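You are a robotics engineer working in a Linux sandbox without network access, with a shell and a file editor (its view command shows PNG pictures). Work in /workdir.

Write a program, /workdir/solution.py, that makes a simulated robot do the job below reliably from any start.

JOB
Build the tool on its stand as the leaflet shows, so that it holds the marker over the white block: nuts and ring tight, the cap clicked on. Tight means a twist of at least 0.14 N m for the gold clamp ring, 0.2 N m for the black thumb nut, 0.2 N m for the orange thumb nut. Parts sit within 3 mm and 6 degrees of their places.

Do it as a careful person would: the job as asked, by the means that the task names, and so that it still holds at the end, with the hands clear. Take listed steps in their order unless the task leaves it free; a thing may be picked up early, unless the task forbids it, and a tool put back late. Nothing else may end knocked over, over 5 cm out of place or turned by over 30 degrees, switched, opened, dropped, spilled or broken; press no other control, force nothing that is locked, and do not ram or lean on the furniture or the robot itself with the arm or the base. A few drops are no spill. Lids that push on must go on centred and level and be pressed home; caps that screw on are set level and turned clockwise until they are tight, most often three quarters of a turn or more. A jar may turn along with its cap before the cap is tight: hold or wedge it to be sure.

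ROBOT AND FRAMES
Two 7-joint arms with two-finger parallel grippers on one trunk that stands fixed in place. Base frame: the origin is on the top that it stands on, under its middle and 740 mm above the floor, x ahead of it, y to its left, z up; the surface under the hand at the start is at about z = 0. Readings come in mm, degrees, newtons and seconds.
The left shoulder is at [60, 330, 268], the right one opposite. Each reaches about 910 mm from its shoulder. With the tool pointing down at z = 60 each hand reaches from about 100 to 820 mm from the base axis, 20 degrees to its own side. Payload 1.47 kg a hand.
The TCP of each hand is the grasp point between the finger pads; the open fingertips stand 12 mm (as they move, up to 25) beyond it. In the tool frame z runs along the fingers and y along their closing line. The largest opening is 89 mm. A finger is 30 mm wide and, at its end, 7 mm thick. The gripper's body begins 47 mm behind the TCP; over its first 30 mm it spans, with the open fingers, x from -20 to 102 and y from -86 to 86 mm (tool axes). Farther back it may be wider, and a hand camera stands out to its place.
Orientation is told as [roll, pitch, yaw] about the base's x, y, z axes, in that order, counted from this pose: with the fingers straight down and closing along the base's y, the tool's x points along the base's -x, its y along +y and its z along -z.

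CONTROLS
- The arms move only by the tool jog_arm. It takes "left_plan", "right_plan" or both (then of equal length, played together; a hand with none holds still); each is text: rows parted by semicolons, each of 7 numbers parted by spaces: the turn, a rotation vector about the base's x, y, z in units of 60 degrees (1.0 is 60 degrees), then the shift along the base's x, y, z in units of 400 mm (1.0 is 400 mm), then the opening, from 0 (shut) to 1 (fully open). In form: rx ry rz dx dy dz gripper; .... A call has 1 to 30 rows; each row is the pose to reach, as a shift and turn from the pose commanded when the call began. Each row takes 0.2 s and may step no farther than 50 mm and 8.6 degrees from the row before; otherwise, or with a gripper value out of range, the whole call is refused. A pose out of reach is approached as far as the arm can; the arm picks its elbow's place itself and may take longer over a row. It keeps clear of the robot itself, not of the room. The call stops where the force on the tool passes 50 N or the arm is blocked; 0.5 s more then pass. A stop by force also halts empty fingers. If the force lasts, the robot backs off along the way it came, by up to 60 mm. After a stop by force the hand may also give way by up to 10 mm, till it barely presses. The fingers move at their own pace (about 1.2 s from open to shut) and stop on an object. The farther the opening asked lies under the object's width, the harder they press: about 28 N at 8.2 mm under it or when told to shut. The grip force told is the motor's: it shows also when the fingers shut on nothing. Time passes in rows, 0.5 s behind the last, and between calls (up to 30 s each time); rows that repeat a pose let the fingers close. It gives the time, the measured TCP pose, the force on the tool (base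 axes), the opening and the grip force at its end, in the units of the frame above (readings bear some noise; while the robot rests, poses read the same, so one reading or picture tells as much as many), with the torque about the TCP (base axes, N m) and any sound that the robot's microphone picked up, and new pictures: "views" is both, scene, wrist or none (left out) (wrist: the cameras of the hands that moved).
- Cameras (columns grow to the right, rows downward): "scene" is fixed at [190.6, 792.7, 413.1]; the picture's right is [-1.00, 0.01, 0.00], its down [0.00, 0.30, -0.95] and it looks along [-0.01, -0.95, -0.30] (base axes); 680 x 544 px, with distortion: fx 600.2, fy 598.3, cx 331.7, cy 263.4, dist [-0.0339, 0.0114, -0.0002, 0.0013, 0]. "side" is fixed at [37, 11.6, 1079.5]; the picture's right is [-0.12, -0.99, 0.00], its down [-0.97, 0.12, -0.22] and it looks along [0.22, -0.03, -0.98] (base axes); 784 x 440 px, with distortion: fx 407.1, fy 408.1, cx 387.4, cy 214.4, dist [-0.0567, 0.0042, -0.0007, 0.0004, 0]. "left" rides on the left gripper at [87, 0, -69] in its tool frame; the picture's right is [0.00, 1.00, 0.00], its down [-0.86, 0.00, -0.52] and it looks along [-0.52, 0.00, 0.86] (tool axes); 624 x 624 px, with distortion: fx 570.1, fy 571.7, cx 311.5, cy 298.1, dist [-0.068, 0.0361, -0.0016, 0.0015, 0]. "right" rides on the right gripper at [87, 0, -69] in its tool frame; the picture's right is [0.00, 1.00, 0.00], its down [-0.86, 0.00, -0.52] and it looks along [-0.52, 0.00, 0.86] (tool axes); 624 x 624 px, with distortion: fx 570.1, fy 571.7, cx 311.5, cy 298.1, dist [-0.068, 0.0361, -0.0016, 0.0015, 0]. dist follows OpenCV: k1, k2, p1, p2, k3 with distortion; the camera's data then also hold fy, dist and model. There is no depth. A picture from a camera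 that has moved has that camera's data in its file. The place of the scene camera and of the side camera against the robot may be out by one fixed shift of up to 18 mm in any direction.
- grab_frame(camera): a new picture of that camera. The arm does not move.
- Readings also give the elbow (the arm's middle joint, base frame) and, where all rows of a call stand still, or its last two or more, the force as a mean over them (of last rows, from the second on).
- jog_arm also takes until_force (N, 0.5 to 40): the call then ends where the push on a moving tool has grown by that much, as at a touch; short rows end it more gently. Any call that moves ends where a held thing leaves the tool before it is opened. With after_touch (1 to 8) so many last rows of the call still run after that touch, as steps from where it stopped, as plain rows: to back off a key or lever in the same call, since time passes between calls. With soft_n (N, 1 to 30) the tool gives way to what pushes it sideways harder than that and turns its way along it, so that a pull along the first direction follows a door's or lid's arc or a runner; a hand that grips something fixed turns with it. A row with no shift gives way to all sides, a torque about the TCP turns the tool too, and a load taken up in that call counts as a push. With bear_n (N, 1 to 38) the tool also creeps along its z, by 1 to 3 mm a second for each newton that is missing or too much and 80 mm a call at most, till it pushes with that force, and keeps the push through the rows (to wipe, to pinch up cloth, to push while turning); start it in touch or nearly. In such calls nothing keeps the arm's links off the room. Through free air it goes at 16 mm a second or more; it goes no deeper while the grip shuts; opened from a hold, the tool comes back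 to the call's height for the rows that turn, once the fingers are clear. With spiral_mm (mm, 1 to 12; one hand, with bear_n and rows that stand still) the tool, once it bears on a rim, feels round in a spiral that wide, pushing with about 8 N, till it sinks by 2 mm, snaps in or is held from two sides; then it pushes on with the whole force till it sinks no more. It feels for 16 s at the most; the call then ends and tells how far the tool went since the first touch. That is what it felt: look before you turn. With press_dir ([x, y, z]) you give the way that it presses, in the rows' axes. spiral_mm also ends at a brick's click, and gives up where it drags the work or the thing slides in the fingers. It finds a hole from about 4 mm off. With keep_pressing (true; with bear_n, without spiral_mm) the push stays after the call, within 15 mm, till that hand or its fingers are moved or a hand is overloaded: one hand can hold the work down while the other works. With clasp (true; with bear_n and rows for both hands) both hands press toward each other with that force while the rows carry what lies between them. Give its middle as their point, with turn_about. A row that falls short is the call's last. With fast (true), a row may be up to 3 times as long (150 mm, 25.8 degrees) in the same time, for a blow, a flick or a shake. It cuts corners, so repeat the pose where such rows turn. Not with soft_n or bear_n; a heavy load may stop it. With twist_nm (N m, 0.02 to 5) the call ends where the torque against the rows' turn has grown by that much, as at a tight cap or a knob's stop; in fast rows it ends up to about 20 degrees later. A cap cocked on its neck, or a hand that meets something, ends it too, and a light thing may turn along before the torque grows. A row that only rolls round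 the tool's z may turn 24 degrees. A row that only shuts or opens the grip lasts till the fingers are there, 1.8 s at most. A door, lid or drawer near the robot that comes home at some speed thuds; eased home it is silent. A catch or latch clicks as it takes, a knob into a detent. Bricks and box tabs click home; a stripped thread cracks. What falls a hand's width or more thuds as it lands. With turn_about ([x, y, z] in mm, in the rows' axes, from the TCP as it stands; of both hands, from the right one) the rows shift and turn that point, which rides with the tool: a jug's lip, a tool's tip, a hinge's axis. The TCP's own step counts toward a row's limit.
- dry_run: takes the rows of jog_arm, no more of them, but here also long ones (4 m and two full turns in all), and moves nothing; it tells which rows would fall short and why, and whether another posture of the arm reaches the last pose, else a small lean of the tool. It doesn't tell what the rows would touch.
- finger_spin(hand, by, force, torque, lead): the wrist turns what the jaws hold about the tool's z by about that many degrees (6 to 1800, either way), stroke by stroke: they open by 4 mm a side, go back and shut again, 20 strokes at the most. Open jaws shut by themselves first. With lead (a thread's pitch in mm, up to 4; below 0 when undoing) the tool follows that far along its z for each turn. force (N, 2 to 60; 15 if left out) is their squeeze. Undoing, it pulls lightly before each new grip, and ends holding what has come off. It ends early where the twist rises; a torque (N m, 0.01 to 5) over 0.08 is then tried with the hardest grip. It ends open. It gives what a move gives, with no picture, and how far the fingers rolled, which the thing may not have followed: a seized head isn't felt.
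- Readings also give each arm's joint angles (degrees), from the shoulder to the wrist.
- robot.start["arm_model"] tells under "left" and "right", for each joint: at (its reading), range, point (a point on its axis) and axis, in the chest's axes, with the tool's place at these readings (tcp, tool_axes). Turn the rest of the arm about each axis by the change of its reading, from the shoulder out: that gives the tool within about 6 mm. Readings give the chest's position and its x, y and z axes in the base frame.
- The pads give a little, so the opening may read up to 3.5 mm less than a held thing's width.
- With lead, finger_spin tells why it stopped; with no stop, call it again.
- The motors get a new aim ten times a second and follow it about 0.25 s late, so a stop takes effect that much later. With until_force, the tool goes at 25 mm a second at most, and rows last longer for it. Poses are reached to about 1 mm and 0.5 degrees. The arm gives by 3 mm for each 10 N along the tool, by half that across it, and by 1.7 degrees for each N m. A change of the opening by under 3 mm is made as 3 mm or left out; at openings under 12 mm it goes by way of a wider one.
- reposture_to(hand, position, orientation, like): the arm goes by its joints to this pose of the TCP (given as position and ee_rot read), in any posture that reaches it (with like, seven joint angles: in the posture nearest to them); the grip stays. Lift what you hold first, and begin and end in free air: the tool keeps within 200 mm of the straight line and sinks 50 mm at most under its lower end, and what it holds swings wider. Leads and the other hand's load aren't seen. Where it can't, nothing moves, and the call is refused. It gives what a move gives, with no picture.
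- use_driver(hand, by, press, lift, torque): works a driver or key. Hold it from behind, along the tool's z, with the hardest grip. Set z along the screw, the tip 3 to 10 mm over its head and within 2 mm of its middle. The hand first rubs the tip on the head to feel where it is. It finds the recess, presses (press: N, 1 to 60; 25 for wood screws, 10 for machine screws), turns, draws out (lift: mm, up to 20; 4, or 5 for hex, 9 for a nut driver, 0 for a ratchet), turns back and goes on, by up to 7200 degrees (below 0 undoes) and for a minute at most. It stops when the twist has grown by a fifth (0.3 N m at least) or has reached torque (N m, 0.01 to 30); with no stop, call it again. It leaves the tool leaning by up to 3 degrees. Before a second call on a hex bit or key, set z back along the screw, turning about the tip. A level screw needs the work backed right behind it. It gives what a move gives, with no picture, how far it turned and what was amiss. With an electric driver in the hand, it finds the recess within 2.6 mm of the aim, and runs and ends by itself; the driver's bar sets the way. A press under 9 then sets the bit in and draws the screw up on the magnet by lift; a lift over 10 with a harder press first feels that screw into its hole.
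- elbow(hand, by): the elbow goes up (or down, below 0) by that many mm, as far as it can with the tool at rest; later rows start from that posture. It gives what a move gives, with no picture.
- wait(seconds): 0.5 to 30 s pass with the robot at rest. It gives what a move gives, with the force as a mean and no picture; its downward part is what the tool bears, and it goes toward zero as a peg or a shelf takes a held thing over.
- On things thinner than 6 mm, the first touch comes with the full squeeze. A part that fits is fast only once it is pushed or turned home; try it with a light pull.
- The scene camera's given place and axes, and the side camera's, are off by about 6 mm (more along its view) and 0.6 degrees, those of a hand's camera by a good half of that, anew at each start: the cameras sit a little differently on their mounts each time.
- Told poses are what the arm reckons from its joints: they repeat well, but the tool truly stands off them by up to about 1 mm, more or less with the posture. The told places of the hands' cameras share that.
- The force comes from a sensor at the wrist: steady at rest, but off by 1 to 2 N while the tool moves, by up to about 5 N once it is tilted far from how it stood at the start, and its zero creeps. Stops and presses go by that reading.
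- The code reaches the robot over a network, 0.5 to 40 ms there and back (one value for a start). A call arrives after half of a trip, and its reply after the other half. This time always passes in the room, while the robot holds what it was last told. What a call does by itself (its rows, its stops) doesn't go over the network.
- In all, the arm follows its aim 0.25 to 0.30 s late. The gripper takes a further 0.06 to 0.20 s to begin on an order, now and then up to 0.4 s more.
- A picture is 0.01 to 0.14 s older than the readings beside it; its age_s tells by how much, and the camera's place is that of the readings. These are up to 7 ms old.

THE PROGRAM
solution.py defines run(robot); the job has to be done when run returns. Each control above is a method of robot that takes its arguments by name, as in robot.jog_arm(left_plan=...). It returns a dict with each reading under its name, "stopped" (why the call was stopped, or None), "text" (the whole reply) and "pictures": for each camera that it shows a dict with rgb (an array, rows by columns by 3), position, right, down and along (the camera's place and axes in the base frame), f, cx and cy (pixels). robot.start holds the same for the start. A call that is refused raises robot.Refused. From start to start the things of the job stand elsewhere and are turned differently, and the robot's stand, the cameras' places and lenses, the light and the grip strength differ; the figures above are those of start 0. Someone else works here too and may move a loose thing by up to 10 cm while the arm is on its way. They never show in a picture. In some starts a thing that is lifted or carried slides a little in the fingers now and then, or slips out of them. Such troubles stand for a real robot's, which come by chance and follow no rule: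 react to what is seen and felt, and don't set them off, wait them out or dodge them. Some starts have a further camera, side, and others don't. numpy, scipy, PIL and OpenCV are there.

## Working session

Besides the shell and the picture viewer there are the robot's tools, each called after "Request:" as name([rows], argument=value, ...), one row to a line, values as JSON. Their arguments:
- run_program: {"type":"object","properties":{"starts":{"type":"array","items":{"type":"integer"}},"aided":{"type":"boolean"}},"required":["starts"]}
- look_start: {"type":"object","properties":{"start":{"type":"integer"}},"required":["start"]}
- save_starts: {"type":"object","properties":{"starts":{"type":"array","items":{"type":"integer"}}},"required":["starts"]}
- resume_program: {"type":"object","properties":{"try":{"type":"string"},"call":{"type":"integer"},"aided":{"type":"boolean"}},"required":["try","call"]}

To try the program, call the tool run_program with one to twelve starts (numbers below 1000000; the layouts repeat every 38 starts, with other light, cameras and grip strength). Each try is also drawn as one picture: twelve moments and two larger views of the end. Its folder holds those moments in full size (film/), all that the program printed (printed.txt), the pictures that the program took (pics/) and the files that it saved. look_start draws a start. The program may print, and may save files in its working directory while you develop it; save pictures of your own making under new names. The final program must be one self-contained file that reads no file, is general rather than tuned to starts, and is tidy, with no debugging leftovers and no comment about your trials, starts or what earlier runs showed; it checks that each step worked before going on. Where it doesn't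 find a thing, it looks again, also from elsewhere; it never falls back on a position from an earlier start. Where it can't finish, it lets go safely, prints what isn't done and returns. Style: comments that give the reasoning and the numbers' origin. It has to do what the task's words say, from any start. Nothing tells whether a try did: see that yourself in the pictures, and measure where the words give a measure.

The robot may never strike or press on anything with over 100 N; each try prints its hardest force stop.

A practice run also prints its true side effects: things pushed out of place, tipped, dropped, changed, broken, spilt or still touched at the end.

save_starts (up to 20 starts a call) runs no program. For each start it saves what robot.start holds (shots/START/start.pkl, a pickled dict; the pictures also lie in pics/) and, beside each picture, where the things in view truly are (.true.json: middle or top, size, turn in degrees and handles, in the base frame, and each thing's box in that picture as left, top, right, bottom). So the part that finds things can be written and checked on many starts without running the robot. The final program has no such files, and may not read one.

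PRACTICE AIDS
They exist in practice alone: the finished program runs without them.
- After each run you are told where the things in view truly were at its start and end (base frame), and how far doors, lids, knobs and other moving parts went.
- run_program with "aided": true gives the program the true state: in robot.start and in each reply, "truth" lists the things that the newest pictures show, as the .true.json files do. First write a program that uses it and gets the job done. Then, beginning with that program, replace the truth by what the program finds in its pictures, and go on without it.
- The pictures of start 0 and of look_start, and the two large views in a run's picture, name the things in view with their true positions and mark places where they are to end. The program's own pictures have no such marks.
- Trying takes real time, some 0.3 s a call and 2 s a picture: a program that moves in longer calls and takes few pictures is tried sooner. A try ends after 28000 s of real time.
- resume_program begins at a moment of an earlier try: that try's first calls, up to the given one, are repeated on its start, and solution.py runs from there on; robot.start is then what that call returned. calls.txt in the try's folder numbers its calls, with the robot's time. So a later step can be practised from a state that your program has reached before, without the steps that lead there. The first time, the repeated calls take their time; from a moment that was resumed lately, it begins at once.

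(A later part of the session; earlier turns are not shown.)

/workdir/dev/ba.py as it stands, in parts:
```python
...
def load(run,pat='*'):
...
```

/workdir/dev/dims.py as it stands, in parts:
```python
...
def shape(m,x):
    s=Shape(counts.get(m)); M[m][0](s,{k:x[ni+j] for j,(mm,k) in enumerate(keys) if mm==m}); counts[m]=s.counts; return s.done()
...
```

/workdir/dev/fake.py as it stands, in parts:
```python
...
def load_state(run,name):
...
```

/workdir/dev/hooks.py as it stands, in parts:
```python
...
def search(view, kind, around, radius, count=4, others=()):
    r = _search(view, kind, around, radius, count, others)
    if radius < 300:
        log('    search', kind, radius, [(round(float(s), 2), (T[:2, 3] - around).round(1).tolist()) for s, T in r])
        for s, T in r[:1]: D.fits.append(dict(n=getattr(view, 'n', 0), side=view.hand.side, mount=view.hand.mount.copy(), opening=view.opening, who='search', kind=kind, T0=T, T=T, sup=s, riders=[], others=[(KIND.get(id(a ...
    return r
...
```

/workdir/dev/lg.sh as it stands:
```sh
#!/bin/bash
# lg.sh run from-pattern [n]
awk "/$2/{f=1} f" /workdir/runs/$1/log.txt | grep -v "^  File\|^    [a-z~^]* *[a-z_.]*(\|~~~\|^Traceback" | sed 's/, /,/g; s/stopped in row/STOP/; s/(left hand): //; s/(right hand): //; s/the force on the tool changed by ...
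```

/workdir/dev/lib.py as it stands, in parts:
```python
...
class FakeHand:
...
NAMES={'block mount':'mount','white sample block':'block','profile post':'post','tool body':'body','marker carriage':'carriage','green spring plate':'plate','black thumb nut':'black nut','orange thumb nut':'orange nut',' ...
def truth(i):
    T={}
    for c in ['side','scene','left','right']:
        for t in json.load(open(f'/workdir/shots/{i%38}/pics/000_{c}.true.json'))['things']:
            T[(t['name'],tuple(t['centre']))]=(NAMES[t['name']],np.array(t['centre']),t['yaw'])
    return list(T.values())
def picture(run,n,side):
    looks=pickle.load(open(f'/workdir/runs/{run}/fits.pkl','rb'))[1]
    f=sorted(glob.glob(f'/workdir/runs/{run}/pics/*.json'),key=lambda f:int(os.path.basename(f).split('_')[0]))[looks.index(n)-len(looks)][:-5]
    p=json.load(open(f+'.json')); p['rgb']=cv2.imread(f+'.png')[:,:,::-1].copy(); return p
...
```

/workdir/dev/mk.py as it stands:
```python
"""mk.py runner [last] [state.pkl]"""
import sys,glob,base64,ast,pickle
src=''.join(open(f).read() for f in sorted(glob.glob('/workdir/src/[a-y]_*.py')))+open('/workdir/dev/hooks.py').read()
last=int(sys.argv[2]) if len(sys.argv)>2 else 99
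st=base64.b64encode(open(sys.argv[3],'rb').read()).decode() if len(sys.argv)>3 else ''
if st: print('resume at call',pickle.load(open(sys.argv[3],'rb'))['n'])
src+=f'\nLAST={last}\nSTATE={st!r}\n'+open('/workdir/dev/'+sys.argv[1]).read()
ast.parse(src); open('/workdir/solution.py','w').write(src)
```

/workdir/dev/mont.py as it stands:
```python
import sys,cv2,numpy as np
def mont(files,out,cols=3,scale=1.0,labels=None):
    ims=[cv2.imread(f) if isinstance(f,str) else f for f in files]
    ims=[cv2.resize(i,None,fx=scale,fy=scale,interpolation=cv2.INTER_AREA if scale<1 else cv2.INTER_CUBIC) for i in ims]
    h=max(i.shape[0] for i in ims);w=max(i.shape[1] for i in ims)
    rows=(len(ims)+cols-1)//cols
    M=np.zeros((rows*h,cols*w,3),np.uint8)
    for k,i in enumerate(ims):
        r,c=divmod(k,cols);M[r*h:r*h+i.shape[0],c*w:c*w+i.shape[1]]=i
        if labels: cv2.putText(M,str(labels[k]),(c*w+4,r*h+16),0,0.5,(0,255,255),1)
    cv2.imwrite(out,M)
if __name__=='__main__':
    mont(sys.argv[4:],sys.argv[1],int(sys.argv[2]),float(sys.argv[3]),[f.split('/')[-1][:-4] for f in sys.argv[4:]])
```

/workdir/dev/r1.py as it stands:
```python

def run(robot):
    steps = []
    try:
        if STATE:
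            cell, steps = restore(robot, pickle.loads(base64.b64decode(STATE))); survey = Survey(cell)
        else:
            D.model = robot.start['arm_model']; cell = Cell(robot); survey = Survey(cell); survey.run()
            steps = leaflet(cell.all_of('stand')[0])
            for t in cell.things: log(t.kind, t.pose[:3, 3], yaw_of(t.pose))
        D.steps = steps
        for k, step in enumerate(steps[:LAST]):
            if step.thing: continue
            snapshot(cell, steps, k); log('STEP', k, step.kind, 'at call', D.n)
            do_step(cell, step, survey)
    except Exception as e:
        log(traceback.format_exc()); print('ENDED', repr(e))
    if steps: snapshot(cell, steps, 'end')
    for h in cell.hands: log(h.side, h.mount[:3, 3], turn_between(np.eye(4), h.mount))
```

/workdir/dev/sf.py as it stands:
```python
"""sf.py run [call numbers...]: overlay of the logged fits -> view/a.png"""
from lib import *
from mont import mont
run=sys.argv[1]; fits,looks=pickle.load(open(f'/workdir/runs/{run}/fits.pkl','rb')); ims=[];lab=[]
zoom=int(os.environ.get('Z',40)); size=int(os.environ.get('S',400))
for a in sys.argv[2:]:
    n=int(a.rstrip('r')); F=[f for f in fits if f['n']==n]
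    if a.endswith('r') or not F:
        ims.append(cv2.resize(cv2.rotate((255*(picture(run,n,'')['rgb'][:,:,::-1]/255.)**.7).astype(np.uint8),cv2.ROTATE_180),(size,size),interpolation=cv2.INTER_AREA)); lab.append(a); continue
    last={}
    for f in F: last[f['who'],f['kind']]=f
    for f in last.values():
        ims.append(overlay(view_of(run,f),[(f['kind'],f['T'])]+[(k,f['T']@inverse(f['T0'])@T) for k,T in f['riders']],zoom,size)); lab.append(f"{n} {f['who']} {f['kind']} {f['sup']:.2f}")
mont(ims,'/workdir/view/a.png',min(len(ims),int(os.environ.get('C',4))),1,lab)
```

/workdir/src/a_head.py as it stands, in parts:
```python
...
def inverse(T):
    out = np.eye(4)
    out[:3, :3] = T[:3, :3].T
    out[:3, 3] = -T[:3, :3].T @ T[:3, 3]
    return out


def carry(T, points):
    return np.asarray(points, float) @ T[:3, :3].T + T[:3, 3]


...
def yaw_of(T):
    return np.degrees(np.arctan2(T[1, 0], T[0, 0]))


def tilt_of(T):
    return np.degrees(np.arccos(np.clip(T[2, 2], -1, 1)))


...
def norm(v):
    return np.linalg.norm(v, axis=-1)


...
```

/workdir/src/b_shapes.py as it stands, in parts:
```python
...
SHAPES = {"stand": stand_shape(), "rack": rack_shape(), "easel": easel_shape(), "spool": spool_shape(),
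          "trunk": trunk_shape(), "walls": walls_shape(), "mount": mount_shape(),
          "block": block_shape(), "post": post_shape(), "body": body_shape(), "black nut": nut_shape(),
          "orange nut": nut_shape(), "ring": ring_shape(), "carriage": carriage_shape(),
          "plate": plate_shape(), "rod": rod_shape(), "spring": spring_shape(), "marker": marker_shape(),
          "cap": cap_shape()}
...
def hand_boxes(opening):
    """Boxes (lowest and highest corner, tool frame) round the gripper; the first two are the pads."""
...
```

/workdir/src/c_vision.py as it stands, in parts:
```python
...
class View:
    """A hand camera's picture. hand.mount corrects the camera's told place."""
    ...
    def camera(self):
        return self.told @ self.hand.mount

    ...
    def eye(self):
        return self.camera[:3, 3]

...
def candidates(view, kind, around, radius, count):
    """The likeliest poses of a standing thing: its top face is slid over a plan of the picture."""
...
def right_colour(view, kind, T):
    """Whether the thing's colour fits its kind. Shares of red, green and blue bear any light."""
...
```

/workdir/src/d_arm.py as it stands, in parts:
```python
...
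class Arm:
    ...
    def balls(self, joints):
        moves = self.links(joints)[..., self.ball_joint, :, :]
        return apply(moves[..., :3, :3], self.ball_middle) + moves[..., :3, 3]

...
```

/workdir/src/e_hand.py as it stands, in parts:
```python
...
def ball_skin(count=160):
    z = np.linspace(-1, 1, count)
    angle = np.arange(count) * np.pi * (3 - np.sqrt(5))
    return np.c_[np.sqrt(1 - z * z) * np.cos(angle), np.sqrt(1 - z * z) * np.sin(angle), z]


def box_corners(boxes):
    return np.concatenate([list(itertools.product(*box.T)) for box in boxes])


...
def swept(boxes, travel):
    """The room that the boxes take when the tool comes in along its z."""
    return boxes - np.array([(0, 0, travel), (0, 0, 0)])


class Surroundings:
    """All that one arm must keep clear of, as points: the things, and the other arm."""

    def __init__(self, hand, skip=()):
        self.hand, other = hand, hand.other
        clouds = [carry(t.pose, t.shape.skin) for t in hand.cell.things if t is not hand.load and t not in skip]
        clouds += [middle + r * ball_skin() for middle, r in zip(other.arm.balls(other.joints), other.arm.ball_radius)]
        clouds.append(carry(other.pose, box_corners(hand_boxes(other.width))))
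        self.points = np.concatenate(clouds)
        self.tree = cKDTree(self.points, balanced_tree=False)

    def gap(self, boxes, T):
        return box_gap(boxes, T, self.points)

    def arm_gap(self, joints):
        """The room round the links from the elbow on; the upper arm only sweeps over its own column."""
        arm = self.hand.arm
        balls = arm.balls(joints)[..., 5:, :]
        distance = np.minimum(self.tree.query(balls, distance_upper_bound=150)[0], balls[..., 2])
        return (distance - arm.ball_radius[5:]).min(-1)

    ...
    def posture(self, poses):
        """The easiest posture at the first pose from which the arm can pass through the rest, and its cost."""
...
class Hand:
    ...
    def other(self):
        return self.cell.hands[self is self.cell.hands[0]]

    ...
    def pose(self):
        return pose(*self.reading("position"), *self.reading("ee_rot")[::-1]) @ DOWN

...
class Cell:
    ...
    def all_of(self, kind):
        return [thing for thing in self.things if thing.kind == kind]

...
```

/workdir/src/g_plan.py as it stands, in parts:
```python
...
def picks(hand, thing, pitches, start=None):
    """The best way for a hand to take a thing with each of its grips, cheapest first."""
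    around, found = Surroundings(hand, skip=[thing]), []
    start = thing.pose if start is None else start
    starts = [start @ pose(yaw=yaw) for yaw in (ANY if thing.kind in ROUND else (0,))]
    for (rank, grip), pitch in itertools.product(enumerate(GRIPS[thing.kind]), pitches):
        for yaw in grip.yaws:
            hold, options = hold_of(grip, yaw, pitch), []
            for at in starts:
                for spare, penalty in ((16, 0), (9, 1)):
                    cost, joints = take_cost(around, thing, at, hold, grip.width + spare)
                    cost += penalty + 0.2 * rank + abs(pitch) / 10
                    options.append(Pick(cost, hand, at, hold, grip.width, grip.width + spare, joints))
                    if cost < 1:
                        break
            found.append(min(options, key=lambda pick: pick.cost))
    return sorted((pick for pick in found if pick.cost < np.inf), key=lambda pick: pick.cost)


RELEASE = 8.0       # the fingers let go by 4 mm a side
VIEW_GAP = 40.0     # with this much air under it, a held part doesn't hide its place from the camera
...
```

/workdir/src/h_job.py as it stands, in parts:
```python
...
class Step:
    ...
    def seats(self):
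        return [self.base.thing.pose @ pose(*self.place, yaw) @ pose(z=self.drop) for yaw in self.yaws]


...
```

View /workdir/view/a.png

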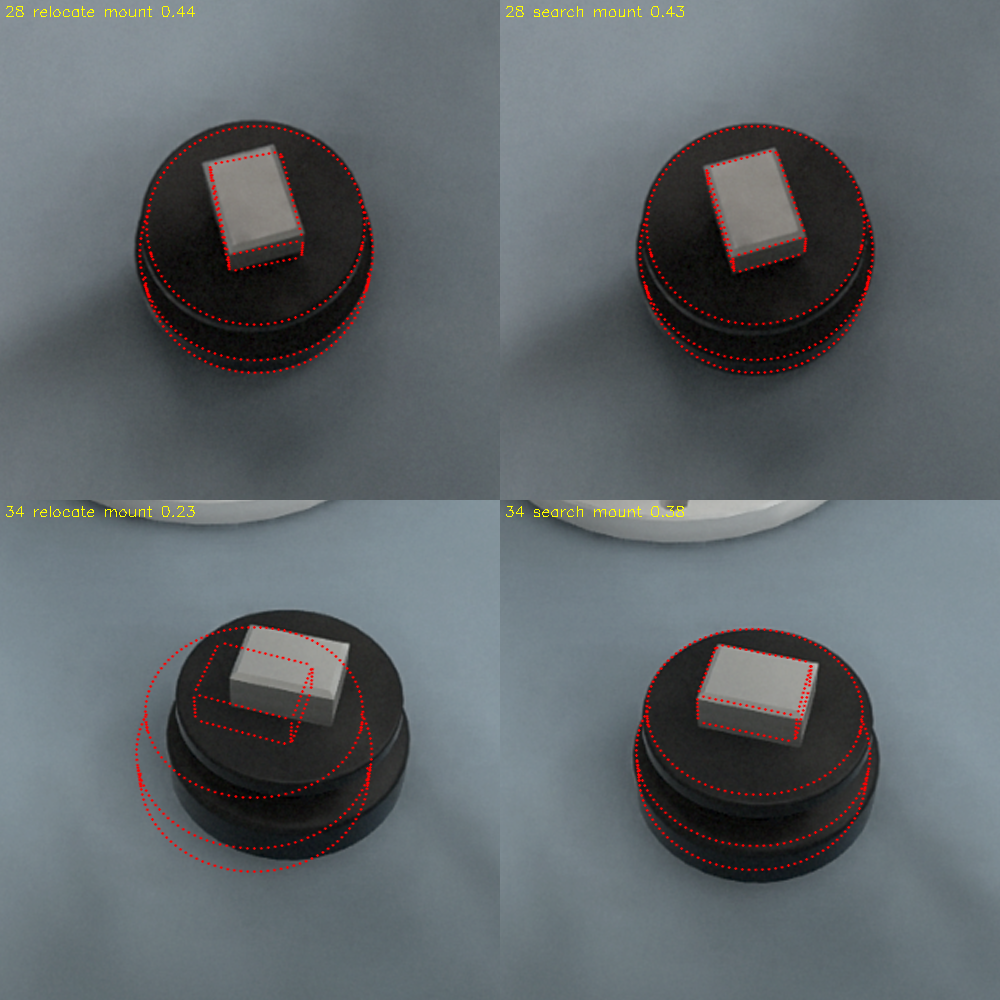

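```bash
cd /workdir; S=330 C=4 python dev/sf.py 017_start2 6r 8r 12r 14r; cp view/a.png view/b.png; S=330 C=4 python dev/sf.py 017_start8 6r 8r 12r 14r; python -c "
import cv2,numpy as np
cv2.imwrite('view/a.png',np.vstack([cv2.imread('view/b.png'),cv2.imread('view/a.png')]))"
cat > dev/t9.py <<'EOF'
from lib import *
for run in ('017_start2','017_start8'):
  for n in (6,8,12,14):
    v=View(picture(run,n,''),FakeHand(),88.8)
    ahead = v.eye[:2] + 250 * v.camera[:2, 2] / norm(v.camera[:2, 2])
    c=candidates(v,'stand',ahead,330,4)
    print(run,n,[(T[0][:2,3].round().tolist(),right_colour(v,'stand',T[0])) for T in c],[(round(s,2),T[:2,3].round().tolist()) for s,T in search(v,'stand',ahead,330)])
EOF
cd dev; python t9.py
```

```text
017_start2 6 [([282.0, 235.0], np.True_), ([282.0, 145.0], np.True_), ([417.0, -20.0], np.True_), ([432.0, 40.0], np.True_)] [(0.55, [281.0, 235.0]), (0.42, [417.0, -21.0]), (0.36, [434.0, 41.0]), (0.25, [283.0, 146.0])]
017_start2 8 [([287.0, 239.0], np.True_), ([287.0, 164.0], np.True_), ([167.0, 323.0], np.False_), ([407.0, 242.0], np.False_)] [(0.57, [285.0, 238.0]), (0.28, [287.0, 162.0])]
017_start2 12 [] []
017_start2 14 [([14.0, -201.0], np.False_), ([14.0, -159.0], np.False_), ([-10.0, -159.0], np.False_), ([14.0, -174.0], np.False_)] []
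017_start8 6 [([287.0, 37.0], np.True_), ([407.0, 34.0], np.False_), ([287.0, 124.0], np.True_), ([287.0, 109.0], np.True_)] [(0.49, [288.0, 37.0]), (0.25, [288.0, 125.0]), (0.22, [288.0, 111.0])]
017_start8 8 [([289.0, 36.0], np.True_)] [(np.float64(0.51), [290.0, 35.0])]
017_start8 12 [([298.0, 34.0], np.True_), ([298.0, -56.0], np.True_), ([25.0, -134.0], np.False_), ([430.0, -293.0], np.True_)] [(np.float64(0.65), [297.0, 34.0]), (0.35, [429.0, -296.0]), (0.27, [298.0, -56.0])]
017_start8 14 [([20.0, -163.0], np.False_), ([20.0, -202.0], np.False_), ([20.0, -181.0], np.False_)] []
```

View /workdir/view/a.png

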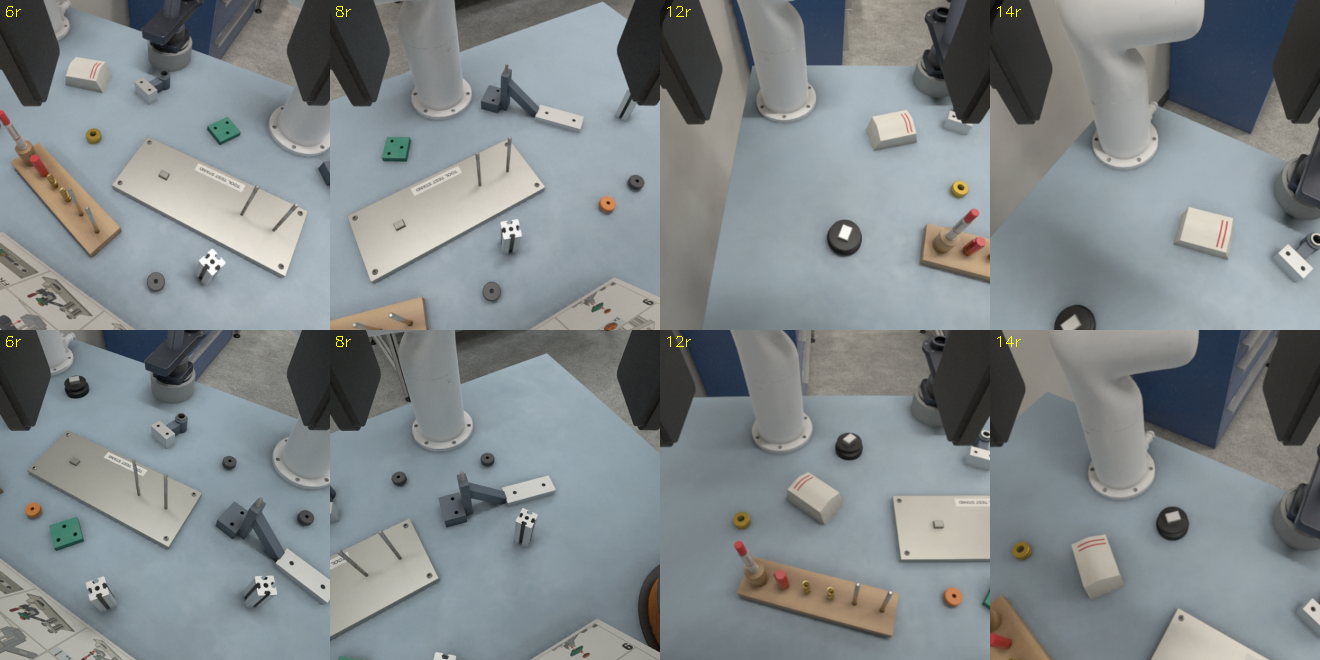

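```bash
cd /workdir/dev; cat > t10.py <<'EOF'
from lib import *
for run in sys.argv[1:]:
    fits,looks=pickle.load(open(f'/workdir/runs/{run}/fits.pkl','rb')); TR=pickle.load(open(f'/workdir/runs/{run}/truth.pkl','rb'))
    for f in fits:
        if f['who']!='measure_hold': continue
        c=carry(f['T0'],SHAPES[f['kind']].middle); c1=carry(f['T'],SHAPES[f['kind']].middle)
        t=min((t for t in TR[f['n']] if NAMES[t['name']]==f['kind']),key=lambda t:norm(c-t['centre']))
        A=f['axes'][:3,:3]
        print(run[4:],f['n'],f['kind'],'%.2f'%f['sup'],'true-held',(A.T@(t['centre']-c)).round(1),'true-fit',(A.T@(t['centre']-c1)).round(1),'tilt',t['tilt'],'%.1f'%tilt_of(f['T']))
EOF
python t10.py 017_start1 017_start4 017_start5 017_start7 017_start10; W=170 ../dev/lg.sh 017_start4 "#130" 14; grep -A22 "^Traceback" ../runs/017_start4/log.txt | grep File
```

```text
start1 40 mount 0.69 true-held [-0.4 -0.5 -0.6] true-fit [-0.6 -0.4 -0.5] tilt 0 0.4
start1 59 block 0.66 true-held [ 0.5 -0.2 -0.7] true-fit [ 0.3 -0.  -0.7] tilt 0 0.6
start1 73 block 0.54 true-held [ 1.1  0.4 -1. ] true-fit [ 1.8  0.5 -1. ] tilt 0 1.3
start1 92 post 0.84 true-held [ 1.5 -0.1  0.8] true-fit [ 1.3 -0.2  0.9] tilt 0 0.0
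start4 38 mount 0.73 true-held [ 1.1 -0.8 -0.7] true-fit [ 0.9 -0.8 -0.5] tilt 0 0.8
start4 62 block 0.67 true-held [ 1.   0.9 -0.5] true-fit [ 1.   1.  -0.5] tilt 0 0.3
start4 76 block 0.65 true-held [ 1.1  0.5 -1.7] true-fit [ 1.   0.4 -1.8] tilt 0 0.2
start4 92 post 0.86 true-held [ 1.5 -0.7  0.2] true-fit [ 1.2 -0.7  0.3] tilt 0 0.0
start4 108 post 0.80 true-held [ 0.4  0.6 -0.2] true-fit [ 0.2  0.6 -0.1] tilt 0 0.0
start4 125 body 0.77 true-held [ 0.6  0.2 -1.1] true-fit [ 0.9  0.3 -1.1] tilt 0 1.0
start5 37 mount 0.67 true-held [ 1.4 -1.6 -0.4] true-fit [ 1.2 -1.6 -0.4] tilt 0 0.4
start5 57 block 0.65 true-held [ 2.  -1.3 -1.1] true-fit [ 1.7 -1.6 -1. ] tilt 0 1.7
start5 75 post 0.86 true-held [-0.4 -0.3 -0. ] true-fit [-0.4 -0.3 -0.1] tilt 0 0.2
start5 90 post 0.87 true-held [ 0.3 -0.7 -0.1] true-fit [ 0.4 -0.7 -0.2] tilt 0 0.3
start5 104 body 0.77 true-held [ 0.7  0.9 -1.3] true-fit [ 0.4  0.9 -1.2] tilt 0 0.0
start5 119 black nut 0.85 true-held [ 0.5 -0.3 -1.1] true-fit [ 0.5 -0.2 -1.1] tilt 0 0.4
start7 39 mount 0.60 true-held [ 3.1 -0.2 -1.6] true-fit [ 3.2 -0.1 -1.6] tilt 0 0.2
start7 54 mount 0.68 true-held [ 0.4 -0.2 -0.6] true-fit [-0.1 -0.1 -0.2] tilt 0 0.4
start7 73 block 0.55 true-held [ 0.7 -0.5 -1.4] true-fit [ 0.8 -0.4 -1.4] tilt 0 2.1
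start7 91 post 0.48 true-held [0.3 0.3 3.2] true-fit [0.1 0.5 3.2] tilt 0 0.6
start10 37 mount 0.63 true-held [ 0.5 -1.1 -1.4] true-fit [ 0.3 -1.2 -1.3] tilt 0 0.2
start10 52 mount 0.70 true-held [ 0.9 -0.5 -0.3] true-fit [ 0.8 -0.5 -0.3] tilt 0 0.0
start10 71 block 0.64 true-held [ 1.2 -1.4 -1. ] true-fit [ 0.9 -1.7 -0.9] tilt 0 1.5
start10 90 post 0.74 true-held [2.3 0.1 0.2] true-fit [2.4 0.  0.2] tilt 0 0.9
start10 107 post 0.83 true-held [ 1.6 -0.   0.4] true-fit [ 1.5 -0.   0.5] tilt 0 0.4
start10 124 body 0.72 true-held [-0.  -0.3 -0.9] true-fit [ 1.2 -0.  -0.8] tilt 0 1.6
start10 139 black nut 0.82 true-held [ 1.  -0.  -0.6] true-fit [ 1.  -0.  -0.6] tilt 0 0.6
start10 187 black nut 0.79 true-held [ 2.4 -0.4 -1.8] true-fit [ 2.4 -0.4 -1.8] tilt 0 2.0
start10 201 black nut 0.77 true-held [0.3 0.5 0.2] true-fit [0.3 0.4 0.2] tilt 0 0.1
  #130 t259/351 jog l 5  [240.3,197.8,208.6] [0.0,0.1,-90.2] F [0.3,0.4,-0.6] M [-0.05,0.03,0.01] w 25.6 0.1
    raise Trouble(f"the {self.side} hand did not get through: {stopped or 'out of reach'}")
<run_path>.Trouble: the left hand did not get through: out of reach

left [-2.28  2.07  0.42] [ 0.07  0.09 -0.05]
right [ 3.49 -2.18 -2.94] [-0.25  0.2  -0.11]
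  File "solution.py", line 1891, in run
  File "solution.py", line 1804, in do_step
  File "solution.py", line 1694, in let_go
  File "solution.py", line 1063, in move
```

```bash
cd /workdir/dev; cat > t11.py <<'EOF'
from fake import *
cell,steps=load_state(sys.argv[1],sys.argv[2]); step=steps[int(sys.argv[2])]
for t in cell.things: print(t.kind,t.pose[:3,3].round(1),round(yaw_of(t.pose),1),round(tilt_of(t.pose),1),end='; ')
print()
for h in cell.hands:
    print(h.side,h.pose[:3,3])
    for t in cell.all_of(step.kind):
        if t.placed: continue
        P=picks(h,t,(0,)); print(' picks',[round(p.cost,1) for p in P])
        for p in P:
            around=Surroundings(h,skip=[t]); boxes = swept(hand_boxes(p.width + RELEASE), step.entry + VIEW_GAP)
            print('  ',[(round(around.gap(boxes,s@inverse(p.hold)),1),round(around.posture([s@inverse(p.hold)])[0],1)) for s in step.seats()[::3]])
EOF
python t11.py 017_start10 7
```

```text
trunk [0. 0. 0.] 0.0 0.0; stand [ 289.6 -264.6    0. ] -90.6 0.0; easel [ 503.8 -284.9    0. ] 5.1 0.0; spool [ 602.2 -732.1   -0. ] -58.5 0.0; rack [ 424.4 -505.7   -0. ] -90.5 0.0; ring [ 290.8 -461.9   -0. ] -8.9 0.0; orange nut [  94.3 -118.8   -0. ] 0.6 0.0; plate [ 585.  -558.1    0. ] 74.3 0.0; post [ 290.2 -204.6   12. ] -0.6 0.0; black nut [ 290.1 -204.6  100.8] 89.4 0.0; block [ 288.7 -349.6   36.3] -90.6 0.0; carriage [ 416.2 -293.4   -0. ] -75.6 0.0; body [ 289.8 -234.2   87. ] -90.6 0.0; black nut [ 290.7 -149.6  100.8] 119.4 0.0; post [ 290.7 -149.6   12. ] 89.4 0.0; mount [ 288.7 -349.6   12. ] 89.4 0.0; walls [ 288.8 -263.8    0. ] 0.0 0.0; rod [ 425.2 -410.7    4. ] -90.5 0.0; rod [ 424.9 -450.7    4. ] -90.5 0.0; spring [ 424.6 -485.7   20. ] -90.5 0.0; spring [ 424.2 -520.7   20. ] -90.5 0.0; cap [ 423.9 -555.7   20.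 ] -90.5 0.0; marker [ 423.6 -595.7   23. ] -90.5 0.0; 
left [ 290.9 -204.7  200.8]
 picks []
 picks []
right [  83.7 -599.1  460.3]
 picks [0.0, 0.2]
   [(0.0, inf), (0.0, inf), (0.0, inf), (0.0, 2.5), (0.0, 2.5), (0.0, inf), (0.0, inf), (0.0, inf)]
   [(0.0, 2.5), (0.0, inf), (0.0, inf), (0.0, inf), (0.0, inf), (0.0, inf), (0.0, inf), (0.0, 2.5)]
 picks [0.0, 0.2]
   [(0.0, inf), (0.0, inf), (0.0, inf), (0.0, 2.5), (0.0, 2.5), (0.0, inf), (0.0, inf), (0.0, inf)]
   [(0.0, 2.5), (0.0, inf), (0.0, inf), (0.0, inf), (0.0, inf), (0.0, inf), (0.0, inf), (0.0, 2.5)]
```

```bash
cd /workdir; python - <<'EOF'
p='src/e_hand.py'; s=open(p).read()
s=s.replace('''    """All that one arm must keep clear of, as points: the things, and the other arm."""

    def __init__(self, hand, skip=()):
        self.hand, other = hand, hand.other
        clouds = [carry(t.pose, t.shape.skin) for t in hand.cell.things if t is not hand.load and t not in skip]
        clouds += [middle + r * ball_skin() for middle, r in zip(other.arm.balls(other.joints), other.arm.ball_radius)]
        clouds.append(carry(other.pose, box_corners(hand_boxes(other.width))))
''','''    """All that one arm must keep clear of, as points: the things, and the other arm.

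    A plan for later moves leaves that arm out, as it will have made way by then.
    """

    def __init__(self, hand, skip=(), later=False):
        self.hand, other = hand, hand.other
        clouds = [carry(t.pose, t.shape.skin) for t in hand.cell.things if t is not hand.load and t not in skip]
        if not later:
            clouds += [middle + r * ball_skin() for middle, r in zip(other.arm.balls(other.joints), other.arm.ball_radius)]
            clouds.append(carry(other.pose, box_corners(hand_boxes(other.width))))
''')
open(p,'w').write(s)
p='src/g_plan.py'; s=open(p).read()
s=s.replace("Surroundings(hand, skip=[thing])","Surroundings(hand, skip=[thing], later=True)")
open(p,'w').write(s)
EOF
python dev/mk.py r1.py 15 runs/017_start10/state_7.pkl
```

```text
resume at call 318
```

Request:
resume_program(try="017_start10", call=318, aided=true)

```text
start 10: the program ran to its end; ended at 1028 s after 175 calls; force stops 0; side effects: ts marker is still touched; picture: runs/018_start10/film.png
truly, at the start (base frame, mm): block mount middle [149.0, -474.0, 17.0], turned 52.0 degrees; white sample block middle [337.0, -728.0, 21.0], turned -67.0 degrees; profile post middle [258.0, -51.0, 38.0], turned -83.0 degrees; profile post middle [441.0, -215.0, 38.0], turned 174.0 degrees; tool body middle [268.0, 102.0, 54.0], turned -1.0 degrees; guide rod middle [425.0, -413.0, 52.0], turned -90.0 degrees; coil spring middle [426.0, -487.0, 37.0], turned -90.0 degrees; guide rod middle [425.0, -453.0, 52.0], turned -90.0 degrees; coil spring middle [426.0, -522.0, 37.0], turned -90.0 degrees; marker carriage middle [418.0, -294.0, 18.0], turned -76.0 degrees; green spring plate middle [587.0, -559.0, 6.0], turned 74.0 degrees; tracing marker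 middle [425.0, -597.0, 84.0], turned -90.0 degrees; black thumb nut middle [107.0, 14.0, 8.0], turned -14.0 degrees; black thumb nut middle [411.0, -11.0, 8.0], turned -3.0 degrees; orange thumb nut middle [96.0, -120.0, 8.0], turned -167.0 degrees; gold clamp ring middle [292.0, -463.0, 8.0], turned 19.0 degrees
truly, at the end (base frame, mm): block mount middle [290.0, -350.0, 29.0], turned 90.0 degrees; white sample block middle [289.0, -350.0, 57.0], turned -90.0 degrees; profile post middle [290.0, -206.0, 49.0], turned -90.0 degrees; profile post middle [290.0, -150.0, 49.0], turned 180.0 degrees; tool body middle [289.0, -234.0, 141.0], turned -91.0 degrees; guide rod middle [302.0, -313.0, 138.0], turned -45.0 degrees; guide rod middle [274.0, -313.0, 138.0], turned -75.0 degrees; coil spring middle [302.0, -314.0, 159.0], turned 120.0 degrees; marker carriage middle [288.0, -338.0, 129.0], turned -91.0 degrees; green spring plate middle [288.0, -303.0, 182.0], turned -91.0 degrees; tracing marker middle [288.0, -361.0, 170.0], turned -45.0 degrees; black thumb nut middle [290.0, -205.0, 108.0], turned 97.0 degrees; black thumb nut middle [290.0, -150.0, 108.0], turned -172.0 degrees; orange thumb nut middle [289.0, -292.0, 195.0], turned 0.0 degrees; gold clamp ring middle [292.0, -463.0, 8.0], turned 19.0 degrees; red pen cap middle [424.0, -557.0, 45.0], turned -90.0 degrees
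ENDED Trouble('the marker does not go in')
```

```bash
cd /workdir; grep -E "^STEP|^plan|^height|^swing|^touch|^after|^pull|^turned|^gain|bear_n|fit (measure|do_step)|heard" runs/018_start10/log.txt | sed 's/, /,/g; s/    fit //; s/measure_//' | cut -c1-150 | awk '{printf "%s%s", $0, (/^(gain|height|plan|STEP|touch|after|pull|swing)/ ? " | " : "\n")}'; S=330 C=4 python dev/sf.py 018_start10 $(grep -E "^  #[0-9]+ look" runs/018_start10/log.txt | sed 's/ *#\([0-9]*\).*/\1r/' | tail -12)
```

```text
STEP 7 rod at call 318 | plan rod right 0.51  | work stand sup 0.69 d [-0.86  1.1  -0.  ] [ 0.   -0.    0.56]
work body sup 0.79 d [ 0.06 -0.2  -0.  ] [ 0.01  0.04 -0.91]
height -0.81 False | work stand sup 0.84 d [ 0.03 -0.06 -0.  ] [-0.    0.   -0.04]
work body sup 0.79 d [-0.27 -0.01 -0.  ] [-0.01  0.04  0.2 ]
do_step rod sup 0.77 d [-0.12  0.01  0.73] [ 0.39  0.22 -0.01]
STEP 8 rod at call 337 | plan rod right 0.78  | work stand sup 0.84 d [-0.37  0.07 -0.  ] [-0.   -0.01 -0.  ]
work body sup 0.80 d [-0.12  0.1  -0.  ] [-0.   -0.01  0.05]
height -0.88 False | work stand sup 0.83 d [-0.06 -0.05 -0.  ] [-0.   -0.01 -0.  ]
work body sup 0.80 d [-0.07  0.05 -0.  ] [ 0.01 -0.01 -0.01]
do_step rod sup 0.83 d [ 0.17 -0.09  1.07] [ 0.42  0.28 -0.02]
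STEP 9 carriage at call 353 | plan carriage right 0.76  | hold carriage sup 0.88 d [-0.06  0.02  0.02] [-0.09 -0.07  0.03]
work stand sup 0.92 d [ 0.34  0.12 -0.  ] [-0.   -0.    0.04]
work body sup 0.86 d [ 0.07  0.03 -0.  ] [ 0.   -0.    0.01]
height 74.0 True |   #367 t748/713 jog r 2 {'bear_n': 10,'spiral_mm': 4} [289.4,-316.4,152.1] [1.3,-0.2,89.5] F [-0.5,0.8,0.0] M [-0.12,-0.06,0.0] w 48.0 27.4 the right 
work stand sup 0.75 d [ 0.4  -0.55 -0.  ] [-0.    0.01  0.11]
work body sup 0.86 d [-0.01  0.24 -0.  ] [-0.   -0.01 -0.16]
do_step carriage sup 0.83 d [ 0.38 -0.08  0.32] [0.28 0.1  0.11]
STEP 10 spring at call 370 | plan spring right 0.78  | work stand sup 0.68 d [ 0.13 -0.22  0.  ] [-0.    0.01  0.14]
work body sup 0.83 d [-0.17  0.05 -0.  ] [ 0.   -0.01 -0.18]
height 34.35 True |   #383 t797/789 jog r 2 {'bear_n': 10,'spiral_mm': 4} [271.7,-317.0,181.4] [-0.2,-0.1,58.2] F [-2.0,2.5,7.3] M [0.04,0.01,0.02] w 10.2 27.8 the right 
work stand sup 0.71 d [-0.29  0.65  0.  ] [-0.01  0.01 -0.15]
work body sup 0.83 d [ 0.16 -0.42 -0.  ] [0.01 0.01 0.19]
do_step spring sup 0.69 d [ 0.65 -0.27 -0.62] [0.37 0.48 0.03]
STEP 11 spring at call 386 | plan spring right 0.89  | work stand sup 0.76 d [-0.15  0.12 -0.  ] [-0.   -0.    0.01]
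work body sup 0.81 d [-0.06 -0.1  -0.  ] [ 0.   -0.02  0.05]
height -3.53 False | work stand sup 0.73 d [-0.13 -0.06 -0.  ] [-0.   -0.   -0.02]
work body sup 0.84 d [-0.03 -0.04 -0.  ] [ 0.   -0.02  0.  ]
do_step spring sup 0.82 d [ 0.05  0.19 -0.25] [ 0.44 -0.09 -0.03]
STEP 12 plate at call 401 | plan plate right 2.83  | hold plate sup 0.97 d [-0.02 -0.05  0.05] [0.06 0.   0.14]
work stand sup 0.71 d [-0.28 -0.54 -0.  ] [ 0.    0.   -0.01]
work body sup 0.70 d [-0.35  0.03 -0.  ] [-0.01  0.02  0.51]
height -0.89 False | work stand sup 0.70 d [-0.15 -0.3  -0.  ] [ 0.   -0.01 -0.01]
work body sup 0.74 d [ 0.1  -0.35 -0.  ] [-0.    0.02  0.  ]
do_step plate sup 0.94 d [-0.34 -0.01 -0.32] [2.66 0.01 0.01]
STEP 13 orange nut at call 419 | plan orange nut left 0.67  | hold orange nut sup 0.84 d [-0.03 -0.02 -0.01] [-0.05 -0.16  0.  ]
work stand sup 0.68 d [1.84 0.32 0.  ] [-0.   -0.01 -0.32]
work body sup 0.82 d [0.2  0.55 0.  ] [-0.   -0.02 -0.28]
swing -110 180 90.0 | touch 6.57 |   #439 t896/911 jog l 15 {'bear_n': 5} [289.6,-291.0,224.7] [0.0,-0.2,74.6] F [-0.1,4.7,6.3] M [0.03,0.05,0.04] w 25.3 27.5
after 5.67 | pull 5.67 | turned 2160
gain 21.6 | gain 1.2 | gain 1.0 | work stand sup 0.71 d [ 0.25 -0.38  0.  ] [ 0.   -0.01  0.19]
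work body sup 0.77 d [-0.11 -0.17  0.  ] [-0.01 -0.02 -0.06]
do_step orange nut sup 0.84 d [0.49 0.28 3.25] [-0.26  0.28 -0.03]
STEP 14 marker at call 471 | plan marker right 0.0  | hold marker sup 0.74 d [ 0.22  0.03 -0.01] [-0.1  -0.14 -0.03]
work stand sup 0.75 d [-1.55  0.4   0.  ] [-0.    0.    0.14]
work carriage sup 0.73 d [ 0.23 -1.48  0.  ] [0.   0.01 0.27]
height 6.4 True |   #487 t1020/1122 jog r 4 {'bear_n': 10,'soft_n': 2} [288.6,-359.2,206.2] [0.0,1.4,89.7] F [-2.6,0.8,10.4] M [-0.08,0.05,0.01] w 11.5 28.2
height 5.92 True |   #489 t1023/1126 jog r 4 {'bear_n': 10,'soft_n': 2} [288.7,-359.5,206.1] [0.3,1.4,89.4] F [-1.7,1.5,10.9] M [-0.1,0.06,0.01] w 11.5 27.5
height 5.72 True |   #491 t1025/1130 jog r 4 {'bear_n': 10,'soft_n': 2} [288.2,-359.1,205.9] [0.3,1.9,89.4] F [-1.9,-0.1,9.5] M [-0.15,0.06,0.02] w 11.5 27.5
height 5.43 True |   #493 t1028/1134 jog r 4 {'bear_n': 10,'soft_n': 2} [287.9,-360.2,205.8] [0.4,1.2,89.6] F [-0.8,1.5,8.7] M [-0.06,0.0,0.01] w 11.5 27.4
```

View /workdir/view/a.png

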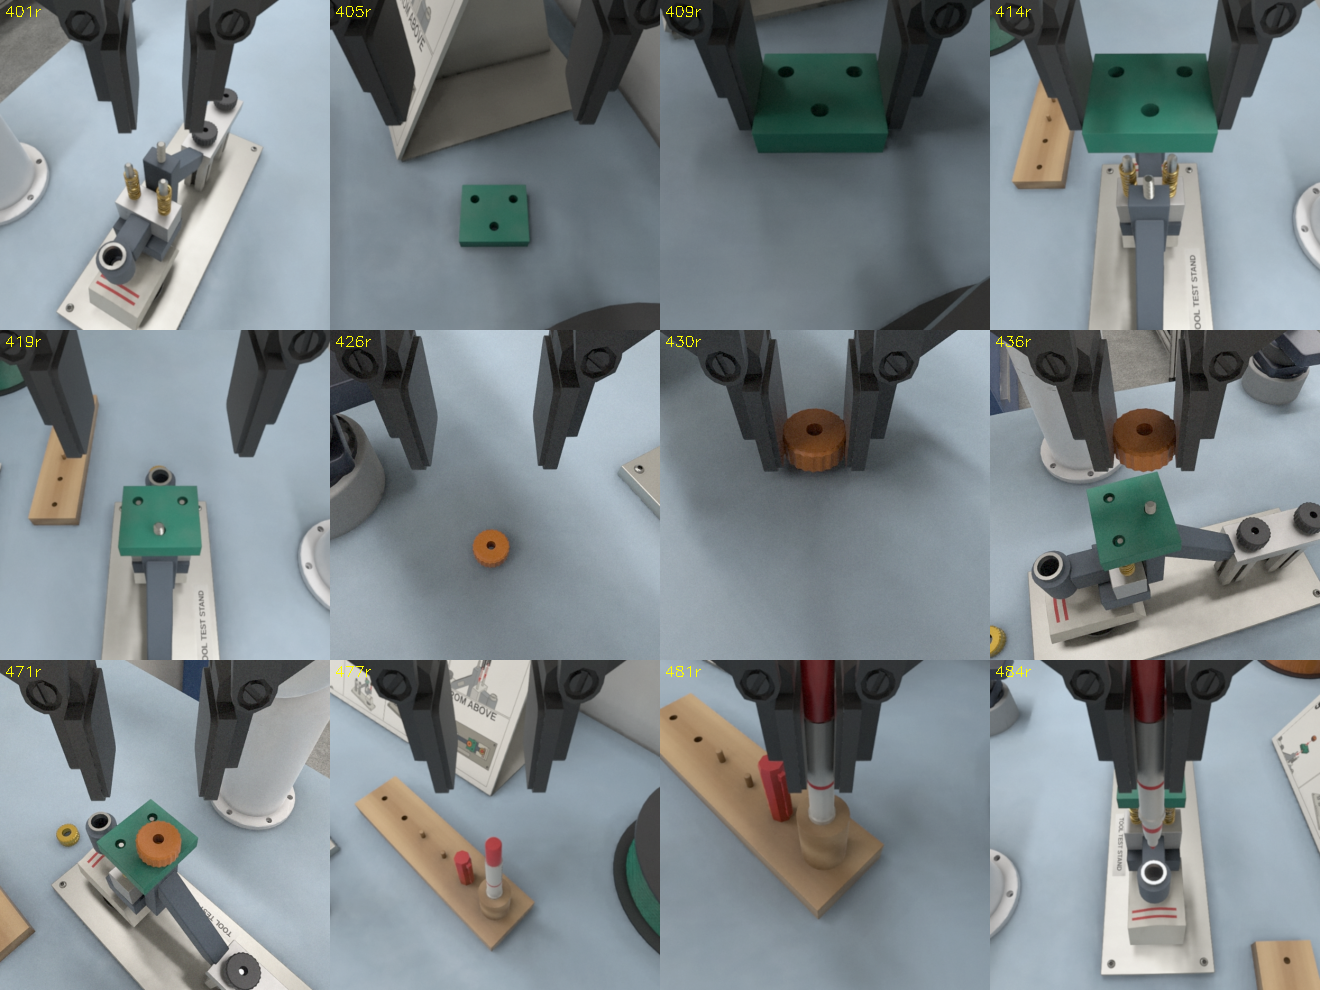

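```bash
cd /workdir; ls view runs/018_start10/film; python -c "
import cv2
im=cv2.imread('runs/018_start10/film.png'); print(im.shape)
h,w=im.shape[:2]
cv2.imwrite('view/a.png',im[int(h*0.52):])
"; cat start0/pics/000_scene.json | head -c 1500
```

```text
runs/018_start10/film:
00_0s.png
01_44s.png
02_88s.png
03_125s.png
04_158s.png
05_241s.png
06_309s.png
07_428s.png
08_533s.png
09_748s.png
10_885s.png
11_1028s.png

view:
a.png
b.png
c.png
(1000, 1280, 3)
{"position": [190.6, 792.7, 413.1], "right": [-0.9999, 0.014, 0.0], "down": [0.0042, 0.3026, -0.9531], "along": [-0.0133, -0.953, -0.3026], "f": 600.2, "cx": 331.7, "cy": 263.4, "fy": 598.3, "dist": [-0.0339, 0.0114, -0.0002, 0.0013, 0], "model": "radial", "age_s": 0.019}
```

View /workdir/view/a.png

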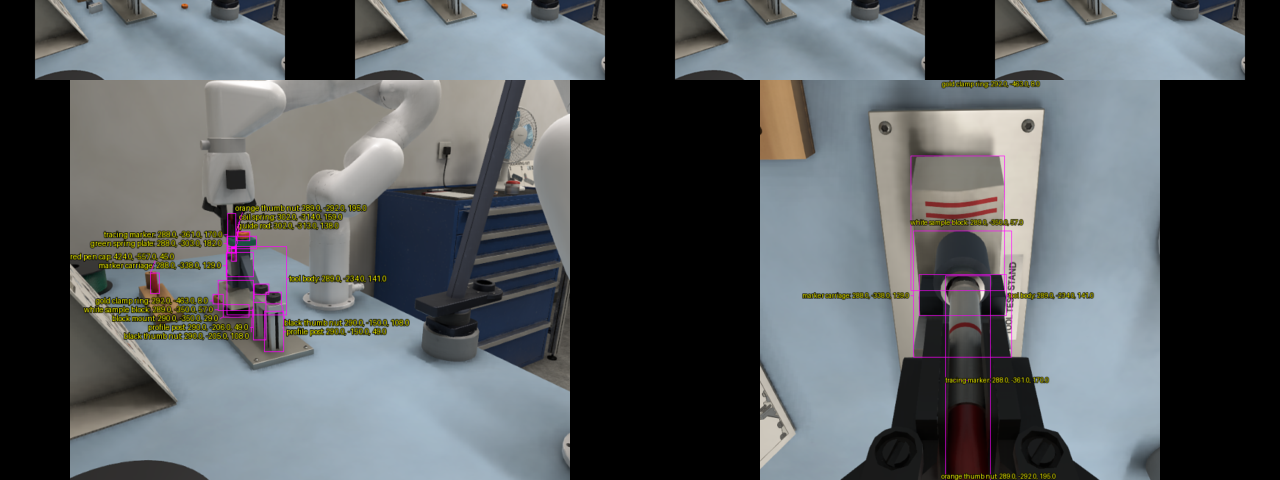

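```bash
cd /workdir; cat dev/leaf.py; ls pics | head; ls runs/003_start0/pics runs/004_start0/pics runs/005_start0/pics | tr '\n' ' ' | cut -c1-1500
```

```text
import sys; sys.path.insert(0,'/workdir/dev')
import tri
from tri import *
x=np.load('dev/dims.npy'); V0=load('runs/004_start0')
V.update(load('runs/003_start0')); V0.update(load('runs/003_start0'))
for n,v in V0.items():
    e=x[6:12] if v['h']=='right' else x[:6]; V[n]['p']=v['p']+v['C']@e[:3]; V[n]['C']=v['C']@Rot.from_rotvec(e[3:],degrees=True).as_matrix()
o=(291,-65);y=-90
show('br',o,y,l0=(512,506),l6=(1680,507),plate0=(443,87),plate5=(843,785))
show('tr',o,y,l3=(1683,26),l0=(533,83))
show('4 corner',o,y,l3=(1657,118),l0=(518,133))
show('8 corner',o,y,l3=(1656,546),l6=(1662,299),l0=(507,388))
show('bl',o,y,body2=(113,250),body3=(915,143),body5=(291,872))
show('foot',o,y,carr1=(963,96),carr2=(1729,175),rods0=(1361,805))
show('mastplate',(0,0),0,block0=(492,62),block1=(1080,183))
def on(n,u,v,z):
    w=V[n]; d=w['C']@np.r_[cv2.undistortPoints(np.array([[[623.-u%624,623.-v%624]]]),w['K'],w['dist'])[0,0],1]; return (w['p']+d*(z-w['p'][2])/d[2]).round()
print(on('block0',365,203,0),on('block0',275,155,0),on('block0',450,165,0))
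for z in(100,120,140): print(z,on('block1',1080,183,z),on('block1',1165,92,z),on('block1',910,0,z),on('block1',995,15,z))
for z in(60,70,80): print(z,on('body5',253,728,z),on('body5',135,730,z),on('body5',150,771,z))
print(on('body5',257,797,0),on('body5',130,851,0))
runs/003_start0/pics: 000_left.json 000_left.png 000_right.json 000_right.png 000_scene.json 000_scene.png 000_side.json 000_side.png 002_left.json 002_left.png 004_left.json 004_left.png 006_left.json 006_left.png 009_left.json 009_left.png 011_left.json 011_left.png 013_left.json 013_left.png 015_left.json 015_left.png  runs/004_start0/pics: 000_left.json 000_left.png 000_right.json 000_right.png 000_scene.json 000_scene.png 000_side.json 000_side.png 004_left.json 004_left.png 008_left.json 008_left.png 011_left.json 011_left.png 016_left.json 016_left.png 022_left.json 022_left.png 029_left.json 029_left.png 033_left.json 033_left.png 038_left.json 038_left.png 042_left.json 042_left.png 054_left.json 054_left.png 059_left.json 059_left.png 063_left.json 063_left.png 068_left.json 068_left.png 073_left.json 073_left.png 078_left.json 078_left.png 084_left.json 084_left.png 088_left.json 088_left.png 093_left.json 093_left.png 097_left.json 097_left.png 102_left.json 102_left.png 111_right.json 111_right.png 116_right.json 116_right.png 119_right.json 119_right.png 124_right.json 124_right.png 129_right.json 129_right.png 135_right.json 135_right.png 139_right.json 139_right.png 145_right.json 145_right.png 150_right.json 150_right.png 154_right.json 154_right.png 159_right.json 159_right.png 163_right.json 163_right.png 168_right.json 168_right.png 172_right.json 172_right.png 177_right.json 177_right.png 182_right.json 182_right.png 186_right.json 186_right.png 191_right
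```

```bash
cd /workdir; python - <<'EOF'
import cv2,glob,numpy as np,sys
sys.path.insert(0,'dev')
from mont import mont
f=sorted(glob.glob('runs/003_start0/pics/*_left.png'))[1:]
mont([cv2.resize(cv2.imread(x),(300,300),interpolation=cv2.INTER_AREA) for x in f],'view/a.png',4,1,[x[-12:-9] for x in f])
EOF
```

```text
(no output)
```

View /workdir/view/a.png

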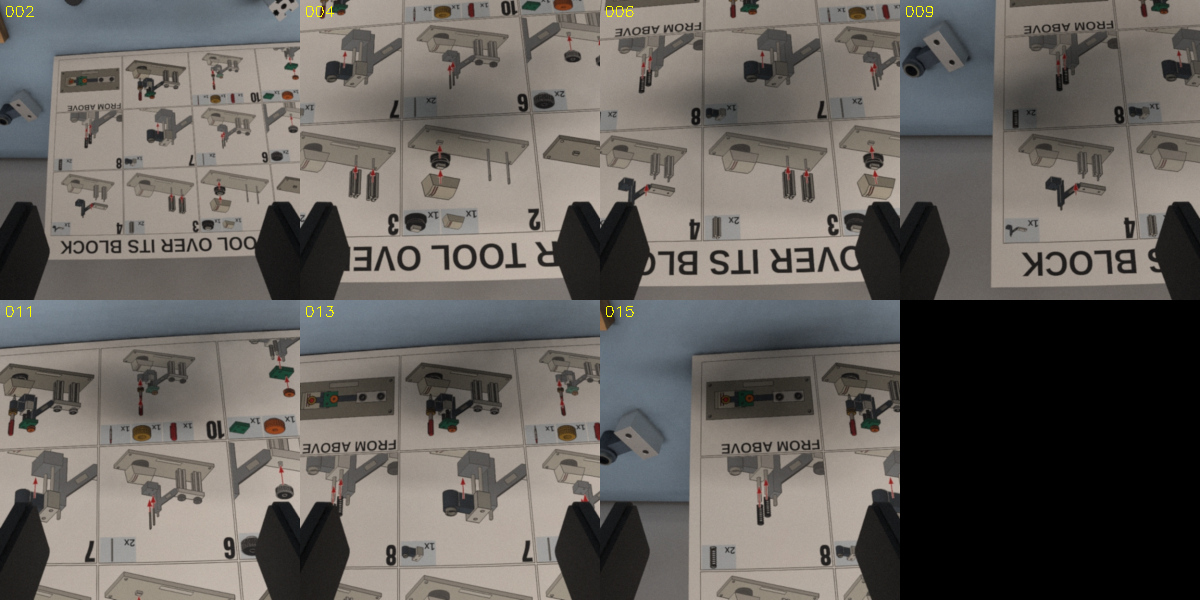

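```bash
cd /workdir; python - <<'EOF'
import cv2,numpy as np
a=cv2.imread('runs/003_start0/pics/011_left.png'); b=cv2.imread('runs/003_start0/pics/013_left.png')
def z(im,x0,y0,w,h): return cv2.rotate(cv2.resize((255*np.clip(im[y0:y0+h,x0:x0+w]/170.,0,1)**.7).astype(np.uint8),None,fx=3.3,fy=3.3,interpolation=cv2.INTER_CUBIC),cv2.ROTATE_180)
cv2.imwrite('view/a.png',np.hstack([z(a,210,90,210,210),z(b,225,100,210,210)]))
EOF
```

```text
(no output)
```

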